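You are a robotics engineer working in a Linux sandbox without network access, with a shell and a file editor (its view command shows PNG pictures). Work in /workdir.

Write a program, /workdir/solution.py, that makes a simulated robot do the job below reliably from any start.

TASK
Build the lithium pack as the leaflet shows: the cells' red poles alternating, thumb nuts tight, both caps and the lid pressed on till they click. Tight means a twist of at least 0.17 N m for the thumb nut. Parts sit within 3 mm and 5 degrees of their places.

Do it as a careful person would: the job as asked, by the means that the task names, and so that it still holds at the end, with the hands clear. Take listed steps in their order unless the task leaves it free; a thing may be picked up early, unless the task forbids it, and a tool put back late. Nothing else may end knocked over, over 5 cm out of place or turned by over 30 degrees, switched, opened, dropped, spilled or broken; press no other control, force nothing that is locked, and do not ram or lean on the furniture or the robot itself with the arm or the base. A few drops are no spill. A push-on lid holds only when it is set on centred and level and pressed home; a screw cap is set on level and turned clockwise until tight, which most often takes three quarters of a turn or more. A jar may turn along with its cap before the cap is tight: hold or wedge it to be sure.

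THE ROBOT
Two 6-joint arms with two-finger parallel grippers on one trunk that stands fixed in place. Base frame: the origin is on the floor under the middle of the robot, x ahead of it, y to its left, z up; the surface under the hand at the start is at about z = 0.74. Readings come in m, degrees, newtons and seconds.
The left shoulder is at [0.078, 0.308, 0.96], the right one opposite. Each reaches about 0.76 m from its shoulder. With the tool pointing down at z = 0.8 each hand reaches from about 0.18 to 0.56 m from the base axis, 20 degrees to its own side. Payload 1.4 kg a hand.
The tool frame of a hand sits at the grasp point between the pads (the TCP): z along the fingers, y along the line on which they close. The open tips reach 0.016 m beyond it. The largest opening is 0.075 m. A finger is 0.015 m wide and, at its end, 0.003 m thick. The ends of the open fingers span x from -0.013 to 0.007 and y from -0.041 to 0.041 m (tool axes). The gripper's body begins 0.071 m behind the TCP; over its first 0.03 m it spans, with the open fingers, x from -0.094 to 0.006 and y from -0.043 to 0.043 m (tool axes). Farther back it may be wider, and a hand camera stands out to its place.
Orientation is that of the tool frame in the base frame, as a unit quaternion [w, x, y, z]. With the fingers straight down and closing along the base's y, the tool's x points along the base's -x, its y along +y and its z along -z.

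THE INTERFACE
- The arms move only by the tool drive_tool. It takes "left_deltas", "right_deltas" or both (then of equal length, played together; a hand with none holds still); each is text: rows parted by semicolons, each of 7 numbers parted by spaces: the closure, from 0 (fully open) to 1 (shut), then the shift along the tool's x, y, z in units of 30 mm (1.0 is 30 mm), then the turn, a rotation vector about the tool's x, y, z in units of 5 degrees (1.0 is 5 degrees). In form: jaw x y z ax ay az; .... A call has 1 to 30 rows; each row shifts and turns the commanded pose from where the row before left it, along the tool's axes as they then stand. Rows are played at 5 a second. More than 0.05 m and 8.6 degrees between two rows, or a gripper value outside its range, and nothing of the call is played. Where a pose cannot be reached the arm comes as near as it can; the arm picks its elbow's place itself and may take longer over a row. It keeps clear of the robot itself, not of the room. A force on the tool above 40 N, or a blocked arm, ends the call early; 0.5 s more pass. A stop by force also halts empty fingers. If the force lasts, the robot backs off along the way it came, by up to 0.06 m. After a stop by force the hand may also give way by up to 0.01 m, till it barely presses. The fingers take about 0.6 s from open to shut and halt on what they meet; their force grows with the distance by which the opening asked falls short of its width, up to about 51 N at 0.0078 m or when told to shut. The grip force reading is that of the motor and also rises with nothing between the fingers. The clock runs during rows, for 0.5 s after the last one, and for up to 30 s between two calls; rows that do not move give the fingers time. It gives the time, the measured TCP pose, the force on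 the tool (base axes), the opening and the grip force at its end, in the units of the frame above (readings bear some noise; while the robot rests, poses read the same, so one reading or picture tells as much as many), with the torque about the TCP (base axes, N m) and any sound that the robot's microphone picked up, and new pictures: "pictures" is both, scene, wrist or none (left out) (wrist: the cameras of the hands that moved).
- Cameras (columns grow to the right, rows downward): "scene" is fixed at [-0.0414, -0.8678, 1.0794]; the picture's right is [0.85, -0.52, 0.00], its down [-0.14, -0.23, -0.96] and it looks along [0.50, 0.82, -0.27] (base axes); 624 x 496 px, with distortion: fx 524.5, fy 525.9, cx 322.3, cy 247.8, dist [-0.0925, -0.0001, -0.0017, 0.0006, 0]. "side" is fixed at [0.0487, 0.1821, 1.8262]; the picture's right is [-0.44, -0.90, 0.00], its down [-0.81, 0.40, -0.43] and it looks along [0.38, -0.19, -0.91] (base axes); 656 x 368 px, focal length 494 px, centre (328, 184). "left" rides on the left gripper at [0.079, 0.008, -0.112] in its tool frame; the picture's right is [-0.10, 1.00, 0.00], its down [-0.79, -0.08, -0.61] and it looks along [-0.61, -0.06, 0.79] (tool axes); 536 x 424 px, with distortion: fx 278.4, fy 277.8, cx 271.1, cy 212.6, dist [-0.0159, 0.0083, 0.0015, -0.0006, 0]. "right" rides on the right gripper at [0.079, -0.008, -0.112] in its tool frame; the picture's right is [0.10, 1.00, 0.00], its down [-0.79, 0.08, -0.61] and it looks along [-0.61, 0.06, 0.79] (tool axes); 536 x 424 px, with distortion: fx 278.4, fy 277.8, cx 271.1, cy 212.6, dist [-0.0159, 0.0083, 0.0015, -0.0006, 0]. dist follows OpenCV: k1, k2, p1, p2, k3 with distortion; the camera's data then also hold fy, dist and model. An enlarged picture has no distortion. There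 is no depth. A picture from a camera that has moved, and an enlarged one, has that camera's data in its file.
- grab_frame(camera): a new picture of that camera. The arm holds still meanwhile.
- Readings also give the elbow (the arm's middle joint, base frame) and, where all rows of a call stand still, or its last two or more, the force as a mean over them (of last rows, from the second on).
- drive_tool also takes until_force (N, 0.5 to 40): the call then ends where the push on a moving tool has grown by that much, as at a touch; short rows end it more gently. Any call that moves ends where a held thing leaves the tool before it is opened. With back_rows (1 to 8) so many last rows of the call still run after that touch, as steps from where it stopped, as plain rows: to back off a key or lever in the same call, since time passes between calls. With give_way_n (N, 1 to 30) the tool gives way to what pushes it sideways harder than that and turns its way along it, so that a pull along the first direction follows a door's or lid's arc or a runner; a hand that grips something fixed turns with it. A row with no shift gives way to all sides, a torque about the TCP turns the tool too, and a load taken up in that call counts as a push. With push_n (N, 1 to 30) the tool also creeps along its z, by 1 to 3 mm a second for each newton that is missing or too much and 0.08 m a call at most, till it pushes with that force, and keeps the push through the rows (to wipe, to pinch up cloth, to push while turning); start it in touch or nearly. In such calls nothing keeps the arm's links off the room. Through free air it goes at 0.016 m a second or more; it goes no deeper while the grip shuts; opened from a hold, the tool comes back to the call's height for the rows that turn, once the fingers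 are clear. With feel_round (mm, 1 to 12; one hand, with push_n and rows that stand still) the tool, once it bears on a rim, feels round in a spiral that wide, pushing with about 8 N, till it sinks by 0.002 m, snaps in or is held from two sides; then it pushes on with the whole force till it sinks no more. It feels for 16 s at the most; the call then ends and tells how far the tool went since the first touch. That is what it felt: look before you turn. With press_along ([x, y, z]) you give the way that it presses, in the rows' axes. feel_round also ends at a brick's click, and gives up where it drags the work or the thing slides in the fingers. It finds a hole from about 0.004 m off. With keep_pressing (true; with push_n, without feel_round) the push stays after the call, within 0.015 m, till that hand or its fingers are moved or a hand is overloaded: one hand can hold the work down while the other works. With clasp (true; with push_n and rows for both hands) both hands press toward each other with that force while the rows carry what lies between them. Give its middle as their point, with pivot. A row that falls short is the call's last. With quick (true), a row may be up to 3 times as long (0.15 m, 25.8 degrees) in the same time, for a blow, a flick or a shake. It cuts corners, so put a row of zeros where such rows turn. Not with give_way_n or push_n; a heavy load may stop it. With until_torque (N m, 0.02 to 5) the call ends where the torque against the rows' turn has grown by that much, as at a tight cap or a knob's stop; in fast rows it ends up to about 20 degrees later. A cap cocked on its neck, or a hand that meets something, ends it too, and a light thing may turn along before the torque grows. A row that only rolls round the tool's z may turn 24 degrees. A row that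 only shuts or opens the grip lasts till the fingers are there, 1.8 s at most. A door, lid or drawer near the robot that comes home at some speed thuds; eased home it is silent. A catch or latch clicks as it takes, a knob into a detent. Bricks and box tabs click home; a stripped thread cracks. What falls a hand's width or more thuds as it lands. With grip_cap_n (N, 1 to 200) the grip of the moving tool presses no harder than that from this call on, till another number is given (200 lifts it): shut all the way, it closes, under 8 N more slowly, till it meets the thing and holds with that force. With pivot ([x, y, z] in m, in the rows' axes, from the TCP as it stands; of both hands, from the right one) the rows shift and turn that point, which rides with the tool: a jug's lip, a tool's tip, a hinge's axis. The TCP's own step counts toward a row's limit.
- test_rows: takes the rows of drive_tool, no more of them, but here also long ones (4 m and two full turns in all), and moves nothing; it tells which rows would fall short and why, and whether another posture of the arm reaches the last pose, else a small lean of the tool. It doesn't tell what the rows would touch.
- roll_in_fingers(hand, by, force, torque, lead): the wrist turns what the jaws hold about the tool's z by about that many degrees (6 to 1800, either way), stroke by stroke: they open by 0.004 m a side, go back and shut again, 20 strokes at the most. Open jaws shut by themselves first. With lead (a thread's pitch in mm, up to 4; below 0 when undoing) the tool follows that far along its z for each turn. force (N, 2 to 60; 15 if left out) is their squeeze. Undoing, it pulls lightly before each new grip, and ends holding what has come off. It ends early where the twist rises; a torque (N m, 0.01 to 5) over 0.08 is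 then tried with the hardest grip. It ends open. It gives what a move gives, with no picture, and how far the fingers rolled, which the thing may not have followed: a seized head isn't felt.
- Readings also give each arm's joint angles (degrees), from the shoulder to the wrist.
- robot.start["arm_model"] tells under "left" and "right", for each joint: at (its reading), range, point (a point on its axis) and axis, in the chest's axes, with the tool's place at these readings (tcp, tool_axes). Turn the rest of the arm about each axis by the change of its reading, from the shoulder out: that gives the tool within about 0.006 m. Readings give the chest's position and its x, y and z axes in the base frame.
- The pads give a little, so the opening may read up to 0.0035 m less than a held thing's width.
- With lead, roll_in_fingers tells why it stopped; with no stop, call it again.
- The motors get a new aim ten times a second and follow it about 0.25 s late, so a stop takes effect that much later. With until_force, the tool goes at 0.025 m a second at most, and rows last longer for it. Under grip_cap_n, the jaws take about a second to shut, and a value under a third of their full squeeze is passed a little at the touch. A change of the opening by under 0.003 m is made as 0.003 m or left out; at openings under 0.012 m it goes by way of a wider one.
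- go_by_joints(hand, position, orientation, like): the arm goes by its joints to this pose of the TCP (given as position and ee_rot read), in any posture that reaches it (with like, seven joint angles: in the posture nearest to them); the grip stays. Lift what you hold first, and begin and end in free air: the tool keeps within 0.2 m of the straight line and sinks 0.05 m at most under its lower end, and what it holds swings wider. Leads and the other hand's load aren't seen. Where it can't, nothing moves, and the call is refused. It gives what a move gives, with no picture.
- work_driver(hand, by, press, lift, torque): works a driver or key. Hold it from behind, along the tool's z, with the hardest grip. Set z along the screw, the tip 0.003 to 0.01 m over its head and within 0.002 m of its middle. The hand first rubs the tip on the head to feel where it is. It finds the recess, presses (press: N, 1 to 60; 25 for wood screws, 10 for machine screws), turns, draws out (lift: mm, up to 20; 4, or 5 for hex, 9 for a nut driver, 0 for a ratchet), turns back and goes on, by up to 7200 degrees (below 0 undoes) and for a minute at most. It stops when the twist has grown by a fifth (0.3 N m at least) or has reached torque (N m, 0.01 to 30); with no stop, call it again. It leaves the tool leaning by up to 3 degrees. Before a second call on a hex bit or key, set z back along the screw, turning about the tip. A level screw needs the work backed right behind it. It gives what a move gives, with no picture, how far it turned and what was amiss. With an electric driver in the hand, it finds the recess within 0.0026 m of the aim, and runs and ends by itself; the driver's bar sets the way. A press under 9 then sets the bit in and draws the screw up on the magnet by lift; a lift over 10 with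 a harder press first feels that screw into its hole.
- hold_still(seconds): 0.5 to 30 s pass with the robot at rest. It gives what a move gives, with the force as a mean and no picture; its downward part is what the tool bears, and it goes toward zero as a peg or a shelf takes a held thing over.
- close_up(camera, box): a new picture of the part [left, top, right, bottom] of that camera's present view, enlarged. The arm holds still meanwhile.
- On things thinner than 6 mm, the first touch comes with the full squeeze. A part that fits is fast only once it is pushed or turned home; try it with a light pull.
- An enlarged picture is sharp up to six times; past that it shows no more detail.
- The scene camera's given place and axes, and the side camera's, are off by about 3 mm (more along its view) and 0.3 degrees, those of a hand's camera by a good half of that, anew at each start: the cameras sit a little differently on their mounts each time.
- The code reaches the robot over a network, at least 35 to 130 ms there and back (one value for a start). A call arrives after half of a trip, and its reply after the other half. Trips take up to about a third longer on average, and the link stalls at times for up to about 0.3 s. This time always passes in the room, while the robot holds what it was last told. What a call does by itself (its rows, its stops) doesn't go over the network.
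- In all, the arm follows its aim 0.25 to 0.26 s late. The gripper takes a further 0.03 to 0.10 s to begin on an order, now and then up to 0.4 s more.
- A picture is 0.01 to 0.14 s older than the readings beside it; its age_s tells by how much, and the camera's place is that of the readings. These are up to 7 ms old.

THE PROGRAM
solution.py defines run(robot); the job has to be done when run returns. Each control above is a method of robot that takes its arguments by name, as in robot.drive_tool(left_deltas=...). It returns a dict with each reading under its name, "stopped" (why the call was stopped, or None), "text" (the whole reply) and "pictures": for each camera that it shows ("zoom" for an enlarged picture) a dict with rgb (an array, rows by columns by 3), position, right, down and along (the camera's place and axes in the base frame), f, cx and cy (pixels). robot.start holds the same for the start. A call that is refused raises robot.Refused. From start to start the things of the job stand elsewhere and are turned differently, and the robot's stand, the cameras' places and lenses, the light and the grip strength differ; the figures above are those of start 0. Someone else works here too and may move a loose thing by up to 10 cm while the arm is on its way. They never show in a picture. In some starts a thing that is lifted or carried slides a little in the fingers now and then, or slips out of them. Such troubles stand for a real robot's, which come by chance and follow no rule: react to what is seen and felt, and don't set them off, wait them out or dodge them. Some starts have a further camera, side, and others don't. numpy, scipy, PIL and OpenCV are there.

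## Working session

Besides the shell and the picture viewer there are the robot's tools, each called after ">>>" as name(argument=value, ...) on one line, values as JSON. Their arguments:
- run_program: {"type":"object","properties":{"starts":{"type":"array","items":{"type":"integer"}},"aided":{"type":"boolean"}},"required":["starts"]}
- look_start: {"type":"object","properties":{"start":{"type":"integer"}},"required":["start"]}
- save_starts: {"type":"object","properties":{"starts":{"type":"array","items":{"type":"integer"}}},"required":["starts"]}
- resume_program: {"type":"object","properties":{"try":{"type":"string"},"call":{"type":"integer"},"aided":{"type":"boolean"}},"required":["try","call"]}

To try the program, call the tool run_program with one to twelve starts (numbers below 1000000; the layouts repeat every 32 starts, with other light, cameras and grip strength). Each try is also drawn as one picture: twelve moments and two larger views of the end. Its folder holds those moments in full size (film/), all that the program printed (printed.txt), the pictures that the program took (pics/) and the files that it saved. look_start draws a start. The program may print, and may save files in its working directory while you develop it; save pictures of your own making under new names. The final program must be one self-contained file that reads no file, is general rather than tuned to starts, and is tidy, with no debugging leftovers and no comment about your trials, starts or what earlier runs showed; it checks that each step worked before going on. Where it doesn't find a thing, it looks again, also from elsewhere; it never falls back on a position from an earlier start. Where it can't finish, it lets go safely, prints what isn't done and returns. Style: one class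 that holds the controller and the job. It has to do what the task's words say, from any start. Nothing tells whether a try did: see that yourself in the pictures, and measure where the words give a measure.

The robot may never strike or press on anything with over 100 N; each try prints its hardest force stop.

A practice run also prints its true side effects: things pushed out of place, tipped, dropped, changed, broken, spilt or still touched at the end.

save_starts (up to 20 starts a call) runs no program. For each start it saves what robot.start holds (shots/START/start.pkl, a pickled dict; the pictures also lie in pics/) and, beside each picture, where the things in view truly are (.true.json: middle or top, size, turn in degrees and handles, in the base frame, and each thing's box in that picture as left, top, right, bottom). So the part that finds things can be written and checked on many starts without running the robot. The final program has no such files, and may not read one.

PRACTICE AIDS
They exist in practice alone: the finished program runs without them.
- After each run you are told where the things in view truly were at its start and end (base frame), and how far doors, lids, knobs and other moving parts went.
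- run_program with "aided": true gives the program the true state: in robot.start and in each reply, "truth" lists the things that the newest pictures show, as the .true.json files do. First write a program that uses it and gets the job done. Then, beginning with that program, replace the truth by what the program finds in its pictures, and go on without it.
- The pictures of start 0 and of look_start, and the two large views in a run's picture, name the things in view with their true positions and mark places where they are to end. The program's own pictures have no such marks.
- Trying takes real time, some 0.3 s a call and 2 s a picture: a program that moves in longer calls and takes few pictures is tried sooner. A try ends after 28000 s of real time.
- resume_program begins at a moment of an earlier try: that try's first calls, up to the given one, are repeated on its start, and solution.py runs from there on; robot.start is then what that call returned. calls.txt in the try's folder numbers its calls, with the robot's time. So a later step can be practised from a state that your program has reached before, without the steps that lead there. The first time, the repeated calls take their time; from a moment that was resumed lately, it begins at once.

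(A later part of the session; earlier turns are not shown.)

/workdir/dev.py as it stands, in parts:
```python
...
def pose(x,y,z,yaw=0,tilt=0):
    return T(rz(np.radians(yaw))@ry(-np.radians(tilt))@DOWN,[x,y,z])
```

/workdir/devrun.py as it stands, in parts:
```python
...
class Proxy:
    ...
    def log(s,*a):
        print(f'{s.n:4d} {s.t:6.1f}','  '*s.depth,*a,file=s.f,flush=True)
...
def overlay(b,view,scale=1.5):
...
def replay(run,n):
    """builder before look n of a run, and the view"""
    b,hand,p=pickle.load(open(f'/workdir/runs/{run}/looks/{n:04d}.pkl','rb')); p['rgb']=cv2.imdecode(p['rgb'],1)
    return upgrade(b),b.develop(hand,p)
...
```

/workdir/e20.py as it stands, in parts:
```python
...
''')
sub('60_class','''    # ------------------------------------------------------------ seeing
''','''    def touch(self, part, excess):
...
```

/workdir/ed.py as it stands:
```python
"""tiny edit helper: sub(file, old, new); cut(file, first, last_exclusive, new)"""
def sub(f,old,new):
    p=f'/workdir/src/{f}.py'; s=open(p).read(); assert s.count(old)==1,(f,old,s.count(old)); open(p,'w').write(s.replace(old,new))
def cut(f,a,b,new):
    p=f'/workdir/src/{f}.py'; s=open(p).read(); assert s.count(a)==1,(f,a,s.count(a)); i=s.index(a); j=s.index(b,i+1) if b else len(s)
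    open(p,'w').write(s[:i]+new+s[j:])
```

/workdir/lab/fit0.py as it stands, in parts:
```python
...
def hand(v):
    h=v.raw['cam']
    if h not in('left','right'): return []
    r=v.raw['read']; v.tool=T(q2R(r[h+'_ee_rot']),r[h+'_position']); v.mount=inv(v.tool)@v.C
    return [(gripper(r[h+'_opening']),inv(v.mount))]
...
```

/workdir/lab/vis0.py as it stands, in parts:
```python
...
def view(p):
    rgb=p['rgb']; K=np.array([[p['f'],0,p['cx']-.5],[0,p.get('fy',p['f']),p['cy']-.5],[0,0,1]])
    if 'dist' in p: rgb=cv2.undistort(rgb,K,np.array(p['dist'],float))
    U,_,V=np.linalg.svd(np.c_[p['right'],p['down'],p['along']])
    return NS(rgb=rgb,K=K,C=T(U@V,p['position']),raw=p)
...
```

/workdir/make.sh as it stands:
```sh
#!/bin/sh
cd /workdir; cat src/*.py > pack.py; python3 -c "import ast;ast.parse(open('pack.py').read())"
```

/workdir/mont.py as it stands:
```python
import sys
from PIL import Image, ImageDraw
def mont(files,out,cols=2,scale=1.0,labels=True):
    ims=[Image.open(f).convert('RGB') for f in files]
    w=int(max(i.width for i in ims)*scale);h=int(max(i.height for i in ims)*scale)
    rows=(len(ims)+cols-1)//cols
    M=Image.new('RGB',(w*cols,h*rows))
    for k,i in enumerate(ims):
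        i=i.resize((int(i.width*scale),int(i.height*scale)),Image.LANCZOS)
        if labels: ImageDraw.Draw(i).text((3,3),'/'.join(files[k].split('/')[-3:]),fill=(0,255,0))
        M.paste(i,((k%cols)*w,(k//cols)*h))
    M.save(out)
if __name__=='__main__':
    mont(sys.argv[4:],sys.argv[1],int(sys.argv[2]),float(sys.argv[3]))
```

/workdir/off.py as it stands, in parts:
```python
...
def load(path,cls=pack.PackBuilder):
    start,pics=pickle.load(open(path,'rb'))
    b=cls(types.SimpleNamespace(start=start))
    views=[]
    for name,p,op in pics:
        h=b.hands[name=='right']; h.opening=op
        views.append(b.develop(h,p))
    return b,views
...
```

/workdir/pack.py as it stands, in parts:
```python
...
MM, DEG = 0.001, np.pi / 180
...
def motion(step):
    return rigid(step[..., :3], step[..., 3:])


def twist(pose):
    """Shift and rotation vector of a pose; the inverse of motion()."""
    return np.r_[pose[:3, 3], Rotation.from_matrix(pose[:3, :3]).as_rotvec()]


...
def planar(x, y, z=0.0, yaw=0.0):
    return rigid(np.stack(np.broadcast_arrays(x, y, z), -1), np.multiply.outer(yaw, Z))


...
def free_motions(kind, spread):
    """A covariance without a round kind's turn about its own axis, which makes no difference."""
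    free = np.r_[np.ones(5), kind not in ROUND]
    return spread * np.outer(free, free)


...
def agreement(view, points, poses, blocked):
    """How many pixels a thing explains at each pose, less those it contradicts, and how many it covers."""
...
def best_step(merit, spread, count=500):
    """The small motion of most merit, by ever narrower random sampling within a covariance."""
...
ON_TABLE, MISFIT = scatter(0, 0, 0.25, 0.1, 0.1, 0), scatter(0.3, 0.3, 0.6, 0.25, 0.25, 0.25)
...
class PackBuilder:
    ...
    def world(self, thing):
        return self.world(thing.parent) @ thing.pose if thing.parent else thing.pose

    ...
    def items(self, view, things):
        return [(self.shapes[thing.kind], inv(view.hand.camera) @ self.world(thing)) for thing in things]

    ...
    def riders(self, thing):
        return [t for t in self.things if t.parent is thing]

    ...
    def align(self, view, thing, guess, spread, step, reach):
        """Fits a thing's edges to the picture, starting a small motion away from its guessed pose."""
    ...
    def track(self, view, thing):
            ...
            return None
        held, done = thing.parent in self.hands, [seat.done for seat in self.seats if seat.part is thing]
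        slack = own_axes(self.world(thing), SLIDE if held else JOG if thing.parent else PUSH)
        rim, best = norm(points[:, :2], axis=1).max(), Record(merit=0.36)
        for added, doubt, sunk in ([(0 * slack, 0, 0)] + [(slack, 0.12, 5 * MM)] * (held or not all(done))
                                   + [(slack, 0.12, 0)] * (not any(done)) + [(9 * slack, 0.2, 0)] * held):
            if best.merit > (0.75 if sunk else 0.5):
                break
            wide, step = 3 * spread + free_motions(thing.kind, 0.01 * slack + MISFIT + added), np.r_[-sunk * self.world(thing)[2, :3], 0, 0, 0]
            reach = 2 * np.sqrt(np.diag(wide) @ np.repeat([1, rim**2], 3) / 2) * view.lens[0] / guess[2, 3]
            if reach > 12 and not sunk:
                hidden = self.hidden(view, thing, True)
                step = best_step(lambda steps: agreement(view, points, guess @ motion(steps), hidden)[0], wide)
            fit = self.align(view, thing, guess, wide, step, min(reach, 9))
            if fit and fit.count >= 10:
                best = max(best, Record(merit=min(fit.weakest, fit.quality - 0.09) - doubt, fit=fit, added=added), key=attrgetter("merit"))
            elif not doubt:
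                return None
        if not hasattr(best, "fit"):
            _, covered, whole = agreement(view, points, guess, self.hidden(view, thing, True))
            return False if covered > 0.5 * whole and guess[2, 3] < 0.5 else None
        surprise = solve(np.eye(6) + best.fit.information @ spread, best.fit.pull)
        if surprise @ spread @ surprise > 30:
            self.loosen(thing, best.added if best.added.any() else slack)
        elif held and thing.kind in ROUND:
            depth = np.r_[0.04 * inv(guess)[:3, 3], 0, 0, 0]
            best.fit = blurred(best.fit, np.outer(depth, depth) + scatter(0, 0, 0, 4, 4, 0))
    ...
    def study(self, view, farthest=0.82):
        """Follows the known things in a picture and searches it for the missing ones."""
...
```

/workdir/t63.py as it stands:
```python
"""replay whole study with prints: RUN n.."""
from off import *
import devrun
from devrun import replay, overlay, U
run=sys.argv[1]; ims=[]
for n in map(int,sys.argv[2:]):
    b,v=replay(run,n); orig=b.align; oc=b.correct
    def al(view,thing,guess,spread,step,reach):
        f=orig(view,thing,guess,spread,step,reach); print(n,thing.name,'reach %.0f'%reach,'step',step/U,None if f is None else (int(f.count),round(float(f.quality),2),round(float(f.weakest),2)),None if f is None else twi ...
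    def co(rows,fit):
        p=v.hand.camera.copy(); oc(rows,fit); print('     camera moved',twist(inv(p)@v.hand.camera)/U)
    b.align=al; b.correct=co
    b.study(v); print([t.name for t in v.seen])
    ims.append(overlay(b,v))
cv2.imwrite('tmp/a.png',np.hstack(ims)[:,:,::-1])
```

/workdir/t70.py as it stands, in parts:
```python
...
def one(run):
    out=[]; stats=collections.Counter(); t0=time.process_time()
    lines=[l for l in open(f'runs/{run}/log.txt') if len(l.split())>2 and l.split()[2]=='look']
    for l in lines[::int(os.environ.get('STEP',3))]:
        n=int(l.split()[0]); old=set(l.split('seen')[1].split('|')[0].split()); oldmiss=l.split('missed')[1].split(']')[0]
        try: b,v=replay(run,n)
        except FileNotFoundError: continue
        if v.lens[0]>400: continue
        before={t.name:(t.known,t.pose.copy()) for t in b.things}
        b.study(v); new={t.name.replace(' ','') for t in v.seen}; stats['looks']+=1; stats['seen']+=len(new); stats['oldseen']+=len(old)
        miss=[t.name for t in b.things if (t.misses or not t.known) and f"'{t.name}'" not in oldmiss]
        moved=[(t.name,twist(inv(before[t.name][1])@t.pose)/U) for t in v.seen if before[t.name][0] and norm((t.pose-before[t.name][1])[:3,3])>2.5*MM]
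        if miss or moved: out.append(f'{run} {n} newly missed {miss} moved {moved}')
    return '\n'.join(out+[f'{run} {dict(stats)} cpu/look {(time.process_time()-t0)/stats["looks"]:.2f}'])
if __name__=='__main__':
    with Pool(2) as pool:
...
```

View /workdir/tmp/c.png

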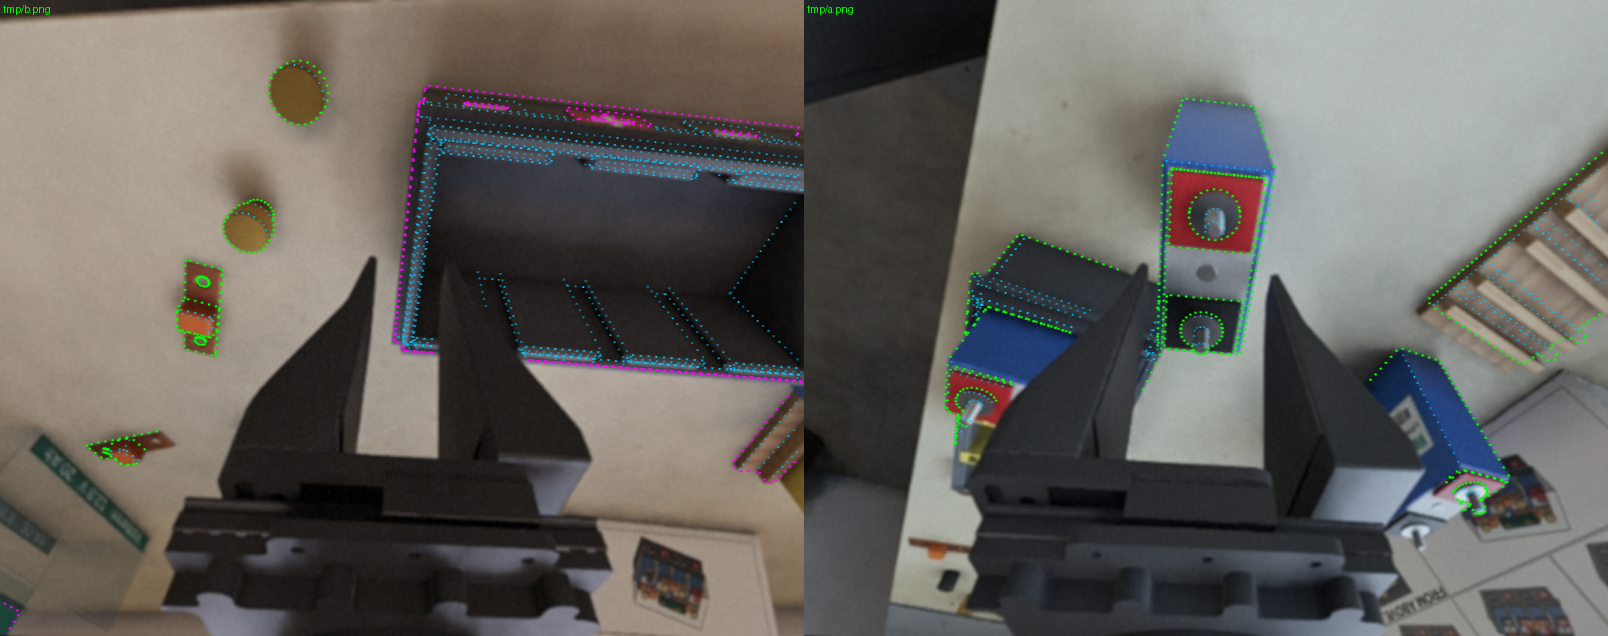

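```bash
cd /workdir && cat > e22.py <<'E'
from ed import *
cut('60_class','''            wide, step = 3 * spread''','''        if not hasattr(best, "fit"):''','''            wide, steps = 3 * spread + free_motions(thing.kind, 0.01 * slack + MISFIT + added), [np.r_[-sunk * self.world(thing)[2, :3], 0, 0, 0]]
            reach = 2 * np.sqrt(np.diag(wide) @ np.repeat([1, rim**2], 3) / 2) * view.lens[0] / guess[2, 3]
            if reach > 12 and not sunk:
                hidden = self.hidden(view, thing, True)
                steps.append(best_step(lambda steps: agreement(view, points, guess @ motion(steps), hidden)[0], wide))
            fits = [fit for fit in (self.align(view, thing, guess, wide, step, min(reach, 9)) for step in steps) if fit and fit.count >= 10]
            if not fits and not doubt:
                return None
            best = max([best] + [Record(merit=min(fit.weakest, fit.quality - 0.09) - doubt, fit=fit, added=added) for fit in fits],
                       key=attrgetter("merit"))
''')
E
python3 e22.py && ./make.sh && python3 t63.py 035_start17 82 | grep "case"; python3 t70.py 035_start17 035_start19 035_start20 035_start21 035_start23 035_start16; python3 t63.py 035_start22 1199 1205 1211 1217 1223 2>&1| grep "\['\|Error"; grep -n "look" runs/035_start22/log.txt | awk '$2>=1195 && $2<=1230' | cut -c1-200
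```

```text
82 case 0 reach 9 step [0. 0. 0. 0. 0. 0.] (344, 0.82, 0.73) [ 0.8  1.  -1.  -0.2 -0.1 -0.2]
82 case 0 reach 9 step [ 6.1  6.5  0.9 -0.9  0.9 -0.3] (344, 0.42, 0.22) [ 0.7  2.7 -0.7 -0.4 -0.   0.1]
['nut 15', 'nut 14', 'bar 11', 'bar 10', 'case 0']
035_start17 110 newly missed [] moved [('rack 1', array([-1.9,  2.4, -0. , -0. , -0. ,  0.1]))]
035_start17 472 newly missed [] moved [('lid 6', array([-7.5,  9.5, -0.1,  0. , -0. ,  1.7]))]
035_start17 735 newly missed ['nut 14'] moved []
035_start17 1057 newly missed ['nut 15', 'nut 17'] moved []
035_start17 {'looks': 82, 'seen': 654, 'oldseen': 655} cpu/look 0.21
035_start19 {'looks': 84, 'seen': 700, 'oldseen': 703} cpu/look 0.22
035_start20 92 newly missed [] moved [('case 0', array([ 2.2,  4.1, -0. , -0.1, -0. , -0. ]))]
035_start20 236 newly missed [] moved [('rack 1', array([17.4,  0.8, -0. ,  0. , -0. ,  0.6]))]
035_start20 568 newly missed ['spacer 7'] moved []
035_start20 647 newly missed ['spacer 8'] moved []
035_start20 {'looks': 77, 'seen': 609, 'oldseen': 608} cpu/look 0.19
035_start21 363 newly missed [] moved [('rack 1', array([-7.1,  0.3,  0. , -0. ,  0. ,  0. ]))]
035_start21 {'looks': 82, 'seen': 648, 'oldseen': 652} cpu/look 0.18
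035_start23 91 newly missed [] moved [('case 0', array([-0.3,  2.6,  0. ,  0.1, -0.1,  0.3]))]
035_start23 551 newly missed ['spacer 8'] moved []
035_start23 835 newly missed ['spacer 8'] moved []
035_start23 {'looks': 76, 'seen': 646, 'oldseen': 650} cpu/look 0.20
035_start16 318 newly missed [] moved [('cell 5', array([-3.7,  3.1, -6.6, -0.4,  2.4,  0.1]))]
035_start16 570 newly missed ['spacer 9'] moved []
035_start16 {'looks': 70, 'seen': 586, 'oldseen': 586} cpu/look 0.20
['red cap 19']
    b,hand,p=pickle.load(open(f'/workdir/runs/{run}/looks/{n:04d}.pkl','rb')); p['rgb']=cv2.imdecode(p['rgb'],1)
FileNotFoundError: [Errno 2] No such file or directory: '/workdir/runs/035_start22/looks/1205.pkl'
```

```bash
cd /workdir && ls runs/035_start22/looks | awk -F. '$1>=1190 && $1<=1240' | tr '\n' ' '; python3 t63.py 035_start17 472 | grep lid; cp tmp/a.png tmp/b.png;  python3 t63.py 035_start22 1199 | grep -v camera | cut -c1-150; python3 mont.py tmp/c.png 2 1 tmp/b.png tmp/a.png
```

```text
1192.pkl 1194.pkl 1196.pkl 1199.pkl 1201.pkl 1207.pkl 1209.pkl 1220.pkl 1223.pkl 1226.pkl 1227.pkl 1229.pkl 1230.pkl 1233.pkl 1234.pkl 1237.pkl 1238.pkl 472 lid 6 reach 4 step [-0. -0.  0.  0.  0.  0.] (23, 0.78, 0.34) [-2.6  4.9 -1.9 -0.1  0.   0.5]
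472 lid 6 reach 9 step [-0. -0.  0.  0.  0.  0.] (24, 0.79, 0.33) [-4.5  8.6 -0.6 -0.  -0.   1. ]
472 lid 6 reach 9 step [0. 0. 0. 0. 0. 0.] (24, 0.83, 0.47) [ -6.2   9.3  -0.1   0.   -0.  -37.9]
['black cap 20', 'nut 16', 'nut 14', 'nut 13', 'bar 12', 'bar 11', 'bar 10', 'spacer 8', 'cell 5', 'cell 4', 'cell 3', 'cell 2', 'case 0', 'lid 6']
1199 red cap 19 reach 4 step [-0.  0.  0.  0.  0.  0.] (24, 1.0, 1.0) [-0.  -0.4  0.4 -0.   0.3 -0. ]
1199 spacer 8 reach 6 step [-0.  0.  0.  0.  0.  0.] None None
1199 spacer 7 reach 5 step [-0. -0.  0.  0.  0.  0.] None None
1199 cell 5 reach 9 step [-0.  0.  0.  0.  0.  0.] (135, 0.36, 0.23) [ 0.9 -2.6 -3.  -1.2 -0.4 -0.7]
['red cap 19']
```

View /workdir/tmp/c.png

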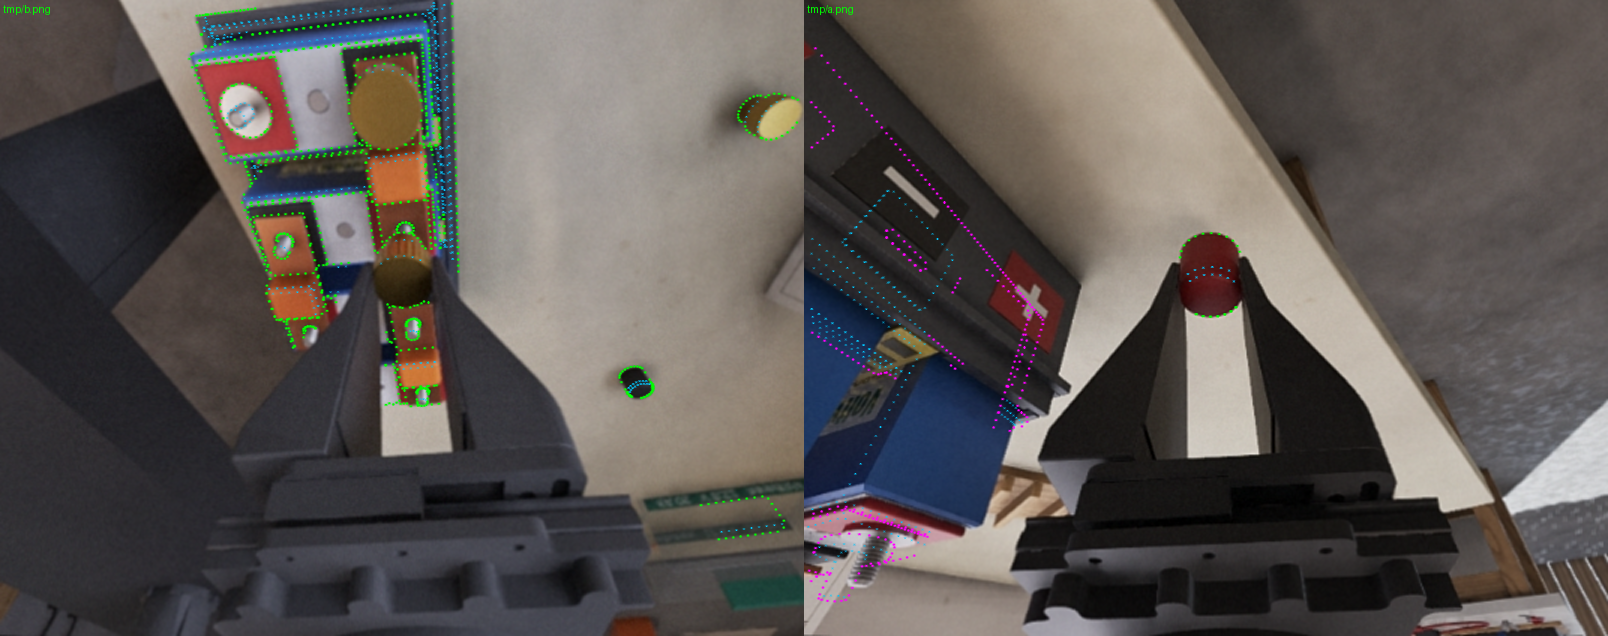

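```bash
cd /workdir && python3 t63.py 035_start22 1220 1223 1226 | grep  "\['\|case" | cut -c1-250; python3 mont.py tmp/c.png 1 0.7 tmp/a.png
```

```text
1220 case 0 reach 3 step [0. 0. 0. 0. 0. 0.] (305, 0.14, 0.12) [ 0.2 -0.6 -0.2  0.1 -0.   0.9]
1220 case 0 reach 9 step [0. 0. 0. 0. 0. 0.] (309, 0.17, 0.16) [ 3.9 -4.4 -0.1  0.   0.   0.2]
1220 case 0 reach 9 step [ 10.2 -13.   -0.1   0.6   0.2  11. ] (224, 0.51, 0.39) [ 10.2 -15.2  -0.2   0.2   0.    8.7]
['black cap 20', 'red cap 19', 'nut 16', 'nut 15', 'nut 14', 'bar 11', 'spacer 7', 'rack 1']
1223 case 0 reach 3 step [0. 0. 0. 0. 0. 0.] (266, 0.24, 0.09) [ 0.1 -0.4 -0.2  0.1  0.1 -0.2]
1223 case 0 reach 9 step [0. 0. 0. 0. 0. 0.] (258, 0.18, 0.12) [ 4.7 -2.5 -0.1  0.1  0.   1.1]
1223 case 0 reach 9 step [  6.1 -15.1   0.2  -0.3   0.7  11.5] (315, 0.77, 0.67) [  9.9 -14.1  -0.1   0.1   0.    9.5]
['red cap 19', 'nut 18', 'nut 16', 'nut 15', 'nut 14', 'nut 13', 'bar 11', 'rack 1', 'case 0']
1226 case 0 reach 3 step [0. 0. 0. 0. 0. 0.] (303, 0.67, 0.62) [ 0.3 -0.1 -0.   0.   0.  -0. ]
['black cap 20', 'nut 18', 'nut 17', 'bar 12', 'spacer 9', 'spacer 8', 'cell 4', 'cell 3', 'cell 2', 'rack 1', 'case 0']
```

View /workdir/tmp/c.png

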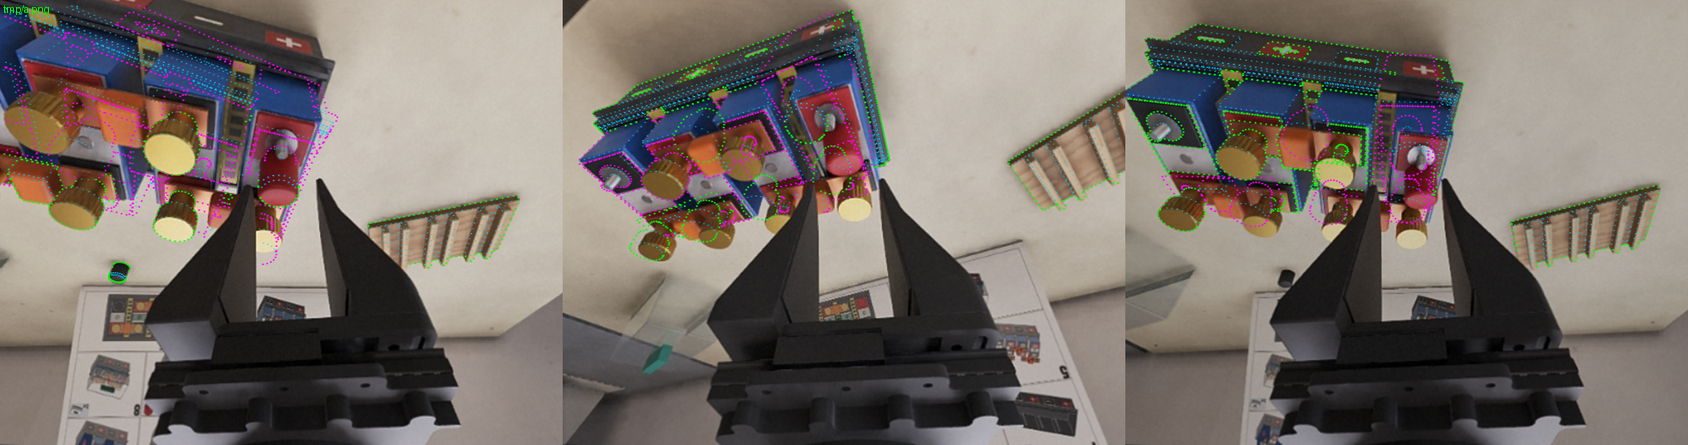

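```bash
cd /workdir && cat > t71.py <<'E'
"""pushed-pack test: displace the case's estimate in clean looks"""
from off import *
import devrun,time,collections
from devrun import replay, U
from multiprocessing import Pool
def one(job):
    run,n,d,yaw,seed=job
    dice=np.random.default_rng(seed); b,v=replay(run,n); true=b.case.pose.copy(); riders={t.name:t.pose.copy() for t in b.riders(b.case)}
    a=dice.uniform(0,2*np.pi); b.case.pose=planar(d*MM*np.cos(a),d*MM*np.sin(a))@true@planar(0,0,0,yaw*DEG*dice.choice([-1,1]))
    out=[]
    for k in range(3):
        v.seen=[]; b.study(v); e=twist(inv(true)@b.case.pose)/U
        worst=max([norm((t.pose-riders[t.name])[:3,3])/MM for t in b.riders(b.case) if t.name in riders] or [0])
        out.append(f"{'K' if b.case.known else '?'}{b.case.misses} {norm(e[:3]):4.1f}/{abs(e[5]):4.1f} r{worst:3.1f}")
    return f'{run} {n} d{d} y{yaw} riders {len(riders)}: '+' | '.join(out)
if __name__=='__main__':
    jobs=[]
    for run in sys.argv[1:]:
        L=open(f'runs/{run}/log.txt').read().split('\n'); ns=[]
        for k,l in enumerate(L):
            if len(l.split())>2 and l.split()[2]=='insert': ns.append(next(int(m.split()[0]) for m in L[k:] if m.split()[2]=='look'))
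        for n in ns[1::4]+ns[-1:]:
            for d,yaw in((6,2),(17,9),(45,15),(90,20)): jobs.append((run,n,d,yaw,len(jobs)))
    with Pool(2) as pool:
        for r in pool.imap(one,jobs): print(r,flush=True)
E
time python3 t71.py 035_start19 035_start21
```

```text
035_start19 89 d6 y2 riders 1: K0  0.9/ 0.1 r0.1 | K0  0.7/ 0.1 r0.6 | K0  0.7/ 0.1 r0.8
035_start19 89 d17 y9 riders 1: K0  0.9/ 0.1 r0.1 | K0  0.9/ 0.0 r0.6 | K0  0.9/ 0.0 r0.8
035_start19 89 d45 y15 riders 1: K0  0.5/ 0.1 r0.4 | K0  0.6/ 0.1 r0.5 | K0  0.6/ 0.1 r0.6
035_start19 89 d90 y20 riders 1: K1 89.9/20.0 r0.0 | K0  1.1/ 0.0 r0.5 | K0  0.8/ 0.0 r0.7
035_start19 238 d6 y2 riders 5: K0  1.0/ 0.0 r0.1 | K0  1.0/ 0.0 r0.2 | K0  1.1/ 0.0 r0.3
035_start19 238 d17 y9 riders 5: K0  0.3/ 0.0 r0.0 | K0  0.2/ 0.0 r0.1 | K0  0.3/ 0.0 r0.2
035_start19 238 d45 y15 riders 5: K1 45.0/15.0 r0.0 | ?0 45.0/15.0 r0.0 | K0  4.4/ 0.0 r0.1
035_start19 238 d90 y20 riders 5: K0 90.0/20.0 r0.0 | K0 90.0/20.0 r0.0 | K0 90.0/20.0 r0.0
035_start19 335 d6 y2 riders 9: K0  1.1/ 0.2 r0.3 | K0  1.0/ 0.2 r0.5 | K0  1.0/ 0.2 r0.7
035_start19 335 d17 y9 riders 9: K0  0.3/ 0.1 r0.3 | K0  0.3/ 0.1 r0.5 | K0  0.3/ 0.1 r0.7
035_start19 335 d45 y15 riders 9: K0  2.0/ 0.1 r0.3 | K0  2.1/ 0.1 r0.5 | K0  2.1/ 0.1 r0.7
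035_start19 335 d90 y20 riders 9: K0 99.1/ 0.9 r0.5 | K0 99.2/ 0.6 r0.7 | K0 99.2/ 0.5 r0.8
035_start19 683 d6 y2 riders 13: K0  6.1/ 2.0 r0.4 | K0  6.3/ 2.0 r0.3 | K0  6.4/ 1.9 r0.4
035_start19 683 d17 y9 riders 13: K0  0.4/ 0.0 r0.2 | K0  0.4/ 0.0 r0.2 | K0  0.4/ 0.0 r0.3
035_start19 683 d45 y15 riders 13: K0 98.1/ 0.1 r0.0 | K0 98.5/ 0.1 r0.1 | K0 98.7/ 0.1 r0.1
035_start19 683 d90 y20 riders 13: K0 99.3/ 0.1 r0.0 | K0 99.6/ 0.0 r0.1 | K0 99.7/ 0.0 r0.1
035_start19 995 d6 y2 riders 17: K0  5.3/ 2.0 r1.1 | K0  5.1/ 2.0 r2.2 | K0  5.0/ 2.0 r2.1
035_start19 995 d17 y9 riders 17: K0  1.0/ 0.1 r0.2 | K0  1.1/ 0.1 r0.2 | K0  1.0/ 0.1 r0.2
035_start19 995 d45 y15 riders 17: K0 44.5/15.0 r0.7 | K1 44.4/15.0 r0.9 | ?0 44.3/15.0 r0.9
035_start19 995 d90 y20 riders 17: K1 90.0/20.0 r0.0 | ?0 90.0/20.0 r0.0 | ?0 119.1/41.4 r0.0
035_start19 1047 d6 y2 riders 18: K0  6.1/ 2.0 r2.1 | K0  6.1/ 2.0 r1.7 | K0  6.1/ 2.0 r2.3
035_start19 1047 d17 y9 riders 18: K0 50.5/ 0.6 r0.0 | K0 50.6/ 0.5 r0.0 | K0 50.6/ 0.5 r0.1
035_start19 1047 d45 y15 riders 18: K0  0.3/ 0.0 r0.3 | K0  0.3/ 0.0 r0.3 | K0  0.3/ 0.0 r0.3
035_start19 1047 d90 y20 riders 18: K0 90.4/20.0 r0.3 | K0 90.3/20.0 r0.4 | K0 90.3/20.0 r0.4
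035_start21 132 d6 y2 riders 1: K0  0.3/ 0.2 r0.0 | K0  0.2/ 0.2 r0.3 | K0  0.2/ 0.2 r0.4
035_start21 132 d17 y9 riders 1: K0 11.3/ 0.4 r0.1 | K0  0.2/ 0.4 r0.2 | K0  0.3/ 0.0 r0.3
035_start21 132 d45 y15 riders 1: K0 45.0/15.0 r0.0 | K0 45.0/15.0 r0.0 | K0 45.0/15.0 r0.0
035_start21 132 d90 y20 riders 1: K1 90.0/20.0 r0.0 | K0  0.4/ 0.3 r0.0 | K0  0.4/ 0.3 r0.3
035_start21 260 d6 y2 riders 5: K1  0.8/ 0.1 r0.0 | K0  0.5/ 0.0 r0.2 | K0  0.5/ 0.0 r0.3
035_start21 260 d17 y9 riders 5: K0  1.0/ 0.1 r0.0 | K0  1.1/ 0.2 r0.3 | K0  1.2/ 0.2 r0.4
035_start21 260 d45 y15 riders 5: K0 45.0/15.0 r0.0 | K0 44.9/15.0 r0.0 | K0 44.9/15.0 r0.0
035_start21 260 d90 y20 riders 5: K1 100.8/43.4 r0.0 | ?0 100.4/43.6 r0.0 | K0  2.0/ 0.1 r6.2
035_start21 403 d6 y2 riders 9: K0  1.0/ 0.3 r0.3 | K0  0.9/ 0.3 r0.3 | K0  0.9/ 0.3 r0.4
035_start21 403 d17 y9 riders 9: K0  0.1/ 0.3 r0.3 | K0  0.1/ 0.3 r0.3 | K0  0.1/ 0.3 r0.4
035_start21 403 d45 y15 riders 9: K1  4.4/ 4.7 r0.1 | K1  3.6/ 4.1 r0.1 | K0  3.1/ 3.7 r3.4
035_start21 403 d90 y20 riders 9: K1 90.0/20.0 r0.0 | ?0 90.0/20.0 r0.0 | ?0 118.4/14.9 r0.1
035_start21 669 d6 y2 riders 13: K0  1.4/ 0.3 r0.2 | K0  1.1/ 0.3 r0.3 | K0  1.1/ 0.3 r0.3
035_start21 669 d17 y9 riders 13: K1  0.2/ 0.2 r0.0 | K0  0.3/ 0.2 r0.3 | K0  0.3/ 0.2 r0.4
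035_start21 669 d45 y15 riders 13: K1 97.9/49.2 r0.0 | ?0 140.5/44.4 r0.0 | ?0 126.9/46.3 r0.0
035_start21 669 d90 y20 riders 13: K1 139.7/43.1 r0.0 | ?0 177.8/38.1 r0.0 | ?0 250.2/35.8 r0.0
035_start21 953 d6 y2 riders 17: K0  0.9/ 0.1 r0.1 | K0  0.9/ 0.1 r0.2 | K0  0.9/ 0.1 r0.2
035_start21 953 d17 y9 riders 17: K0  1.6/ 0.2 r0.2 | K0  1.6/ 0.2 r0.2 | K0  1.6/ 0.2 r0.3
035_start21 953 d45 y15 riders 17: K0 49.1/ 0.1 r0.0 | K0 49.2/ 0.0 r0.0 | K0 49.2/ 0.0 r0.1
035_start21 953 d90 y20 riders 17: K1 135.1/51.0 r0.0 | ?0 192.8/98.9 r0.0 | ?0 217.2/100.2 r0.0
035_start21 1003 d6 y2 riders 18: K0  6.2/ 2.0 r1.3 | K0  6.3/ 2.0 r1.3 | K0  6.3/ 1.9 r1.4
035_start21 1003 d17 y9 riders 18: K0 49.7/ 0.2 r0.0 | K0 49.8/ 0.1 r0.0 | K0 49.7/ 0.1 r1.3
035_start21 1003 d45 y15 riders 18: K0 49.5/ 0.0 r0.0 | K0 49.5/ 0.0 r0.0 | K0 49.5/ 0.0 r0.0
035_start21 1003 d90 y20 riders 18: K0 98.5/ 5.0 r0.0 | K0 97.9/ 4.1 r0.0 | K0 97.7/ 3.8 r0.7
real	1m0.835s
user	1m48.305s
sys	0m7.098s
```

```bash
cd /workdir && for r in runs/024_* runs/028_* runs/035_*; do echo "== $r $(grep -c . $r/log.txt)"; grep -a "TROUBLE" $r/log.txt | grep -a "moved\|not where" | awk '{$1=$1};1' | head -3 | tr '\n' ';'; echo; done; ls runs/035_start17
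```

```text
== runs/024_start0 1358
822 1280.0 TROUBLE things have moved round the nut;826 1282.4 TROUBLE the nut is not where it should be;
== runs/024_start1 1952
375 477.7 TROUBLE the nut is not where it should be;
== runs/024_start2 1135
799 1180.0 TROUBLE the nut is not where it should be;805 1197.1 TROUBLE the nut is not where it should be;809 1200.1 TROUBLE the nut is not where it should be;
== runs/024_start3 909
245 315.7 TROUBLE the cell is not where it should be;
== runs/024_start4 1644

== runs/024_start5 1400

== runs/024_start6 1519
276 361.5 TROUBLE the bar is not where it should be;853 1348.2 TROUBLE the nut is not where it should be;1131 1839.1 TROUBLE the nut is not where it should be;
== runs/024_start7 1271

== runs/028_start10 1432
870 1373.8 TROUBLE the lid is not where it should be;940 1477.2 TROUBLE the lid is not where it should be;950 1491.2 TROUBLE the lid is not where it should be;
== runs/028_start11 1187

== runs/028_start12 1238
506 751.6 TROUBLE things have moved round the nut;
== runs/028_start13 1345
935 1514.8 TROUBLE the lid is not where it should be;951 1532.8 TROUBLE the lid is not where it should be;958 1542.8 TROUBLE the lid is not where it should be;
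== runs/028_start14 1380
907 1432.0 TROUBLE the lid is not where it should be;914 1439.8 TROUBLE the lid is not where it should be;924 1447.8 TROUBLE the lid is not where it should be;
== runs/028_start15 1372

== runs/028_start8 1479

== runs/028_start9 1952
1154 1946.4 TROUBLE the lid is not where it should be;1164 1965.0 TROUBLE the lid is not where it should be;1174 1982.5 TROUBLE the lid is not where it should be;
== runs/035_start16 1328

== runs/035_start17 1373

== runs/035_start18 2258
45 87.0 TROUBLE the case is not where it should be;
== runs/035_start19 1423

== runs/035_start20 1303

== runs/035_start21 1384
477 675.3 TROUBLE things have moved round the nut;
== runs/035_start22 1900
503 747.7 TROUBLE things have moved round the nut;1223 1881.7 TROUBLE things have moved round the red cap;1230 1888.5 TROUBLE the red cap is not where it should be;
== runs/035_start23 1287

calls.txt
film
film.png
log.txt
looks
ov
pics
printed.txt
solution.py
state_100.pkl
state_1008.pkl
state_1019.pkl
state_105.pkl
state_1051.pkl
state_1058.pkl
state_128.pkl
state_137.pkl
state_142.pkl
state_152.pkl
state_161.pkl
state_166.pkl
state_177.pkl
state_189.pkl
state_194.pkl
state_204.pkl
state_217.pkl
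state_222.pkl
state_232.pkl
state_256.pkl
state_261.pkl
state_275.pkl
state_28.pkl
state_287.pkl
state_292.pkl
state_303.pkl
state_321.pkl
state_326.pkl
state_337.pkl
state_343.pkl
state_348.pkl
state_359.pkl
state_372.pkl
state_377.pkl
state_389.pkl
state_395.pkl
state_447.pkl
state_459.pkl
state_474.pkl
state_522.pkl
state_536.pkl
state_562.pkl
state_617.pkl
state_629.pkl
state_64.pkl
state_660.pkl
state_712.pkl
state_723.pkl
state_747.pkl
state_799.pkl
state_82.pkl
state_823.pkl
state_835.pkl
state_856.pkl
state_921.pkl
state_93.pkl
state_938.pkl
state_956.pkl
state_961.pkl
state_972.pkl
state_985.pkl
state_990.pkl
```

```bash
cd /workdir && cat > t72.py <<'E'
from off import *
import devrun,time,collections
from devrun import replay, U, overlay
run,n,d,yaw,seed=sys.argv[1],*map(int,sys.argv[2:6])
dice=np.random.default_rng(seed); b,v=replay(run,n); true=b.case.pose.copy()
a=dice.uniform(0,2*np.pi); b.case.pose=planar(d*MM*np.cos(a),d*MM*np.sin(a))@true@planar(0,0,0,yaw*DEG*dice.choice([-1,1]))
ot=b.track; oa=b.align; fits=[]
def al(view,thing,guess,*a):
    f=oa(view,thing,guess,*a); fits.append(f and (int(f.count),round(float(f.quality),2),round(float(f.weakest),2),round(norm((f.pose-guess)[:3,3])/MM,1))); return f
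def tr(view,t):
    fits.clear(); r=ot(view,t)
    if fits: print(t.name,r,fits)
    return r
b.track=tr; b.align=al; cam=v.hand.camera.copy()
b.study(v); print('case err',twist(inv(true)@b.case.pose)/U,'cam',twist(inv(cam)@v.hand.camera)/U)
cv2.imwrite('tmp/a.png',overlay(b,v)[:,:,::-1])
E
python3 t72.py 035_start19 683 6 2 12; cp tmp/a.png tmp/b.png; echo; python3 t72.py 035_start19 1047 6 2 20;  python3 mont.py tmp/c.png 2 1 tmp/b.png tmp/a.png
cat > t73.py <<'E'
"""what was moved unhandled"""
from top import *
import glob
for run in sorted(glob.glob('runs/024_*')+glob.glob('runs/028_*')+glob.glob('runs/035_*')):
    ns=sorted(int(f[6:-4]) for f in os.listdir(run) if f.startswith('state_')); L=[l.split() for l in open(run+'/log.txt')]
    takes=[(int(w[0]),' '.join(w)) for w in L if len(w)>3 and w[2]=='take']
    last=None; out=[]
    for n in ns:
        b=pickle.load(open(f'{run}/state_{n}.pkl','rb')); now={t.name:t.pose[:2,3].copy() for t in b.things if t.known and t.parent is None}
        if last:
            for k,p in now.items():
                if k in last[1] and norm(p-last[1][k])>0.015 and not any(last[0]<=m<=n and k+' ' in s for m,s in takes): out.append(f'{k}@{n}:{norm(p-last[1][k])/MM:.0f}')
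        last=(n,now)
    print(run,out)
E
python3 t73.py
```

```text
nut 17 True [(19, 0.79, 0.59, np.float64(0.2)), (17, 0.65, 0.67, np.float64(2.5))]
nut 16 False [(22, 0.36, 0.38, np.float64(0.6))]
nut 15 True [(17, 0.82, 0.72, np.float64(3.5))]
bar 12 True [(13, 0.92, 0.9, np.float64(1.0))]
bar 11 False [(158, 0.29, 0.14, np.float64(1.8))]
bar 10 True [(36, 0.72, 0.62, np.float64(1.0))]
spacer 9 True [(19, 0.58, 0.6, np.float64(0.2))]
spacer 8 None [None]
spacer 7 None [None]
cell 5 True [(144, 0.56, 0.47, np.float64(0.7))]
cell 4 True [(50, 0.88, 0.82, np.float64(0.2))]
cell 3 True [(273, 0.64, 0.57, np.float64(1.2))]
cell 2 True [(65, 0.69, 0.67, np.float64(0.5))]
rack 1 True [(40, 0.2, 0.13, np.float64(2.3)), (36, 0.67, 0.49, np.float64(9.4)), (35, 0.69, 0.53, np.float64(9.4))]
case 0 True [(182, 0.81, 0.5, np.float64(1.4)), (172, 0.85, 0.54, np.float64(1.6)), (168, 0.88, 0.54, np.float64(1.6))]
case err [-6.1 -0.7  0.  -0.   0.   2. ] cam [-0.   2.8  2.8 -0.5  0.2 -0.9]

red cap 19 True [(16, 0.5, 0.47, np.float64(1.3))]
nut 17 False [(36, 0.39, 0.38, np.float64(0.4))]
nut 16 True [(37, 0.46, 0.44, np.float64(0.2))]
nut 15 False [(34, 0.38, 0.25, np.float64(0.6))]
nut 14 False [(35, 0.2, 0.18, np.float64(1.6))]
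nut 13 True [(38, 0.55, 0.57, np.float64(3.2))]
bar 12 True [(60, 0.8, 0.74, np.float64(2.0))]
bar 11 True [(10, 0.7, 0.73, np.float64(2.2))]
bar 10 None [(71, 0.61, 0.21, np.float64(1.1))]
spacer 8 None [None]
spacer 7 None [None]
lid 6 True [(43, 1.0, 1.0, np.float64(0.2))]
cell 5 None [(65, 0.46, 0.19, np.float64(1.0))]
cell 4 True [(96, 0.54, 0.38, np.float64(0.8))]
cell 2 True [(57, 0.65, 0.62, np.float64(0.6))]
rack 1 True [(70, 0.51, 0.47, np.float64(1.3)), (78, 0.73, 0.64, np.float64(5.3)), (77, 0.74, 0.65, np.float64(5.4))]
case 0 True [(164, 0.66, 0.66, np.float64(0.8))]
case err [-6.  -1.2  0.  -0.   0.  -2. ] cam [ 1.3  2.3  0.4 -0.4 -0.2  0. ]
runs/024_start0 []
runs/024_start1 []
runs/024_start2 []
runs/024_start3 []
runs/024_start4 ['lid 6@445:81', 'lid 6@469:31']
runs/024_start5 []
runs/024_start6 ['nut 15@77:19', 'nut 15@267:19']
runs/024_start7 []
runs/028_start10 []
runs/028_start11 []
runs/028_start12 []
runs/028_start13 []
runs/028_start14 []
runs/028_start15 []
runs/028_start8 []
runs/028_start9 []
runs/035_start16 []
runs/035_start17 []
runs/035_start18 ['case 0@143:195', 'rack 1@323:53']
runs/035_start19 []
runs/035_start20 []
runs/035_start21 []
runs/035_start22 ['case 0@1223:17', 'red cap 19@1336:25']
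runs/035_start23 ['nut 13@240:74']
```

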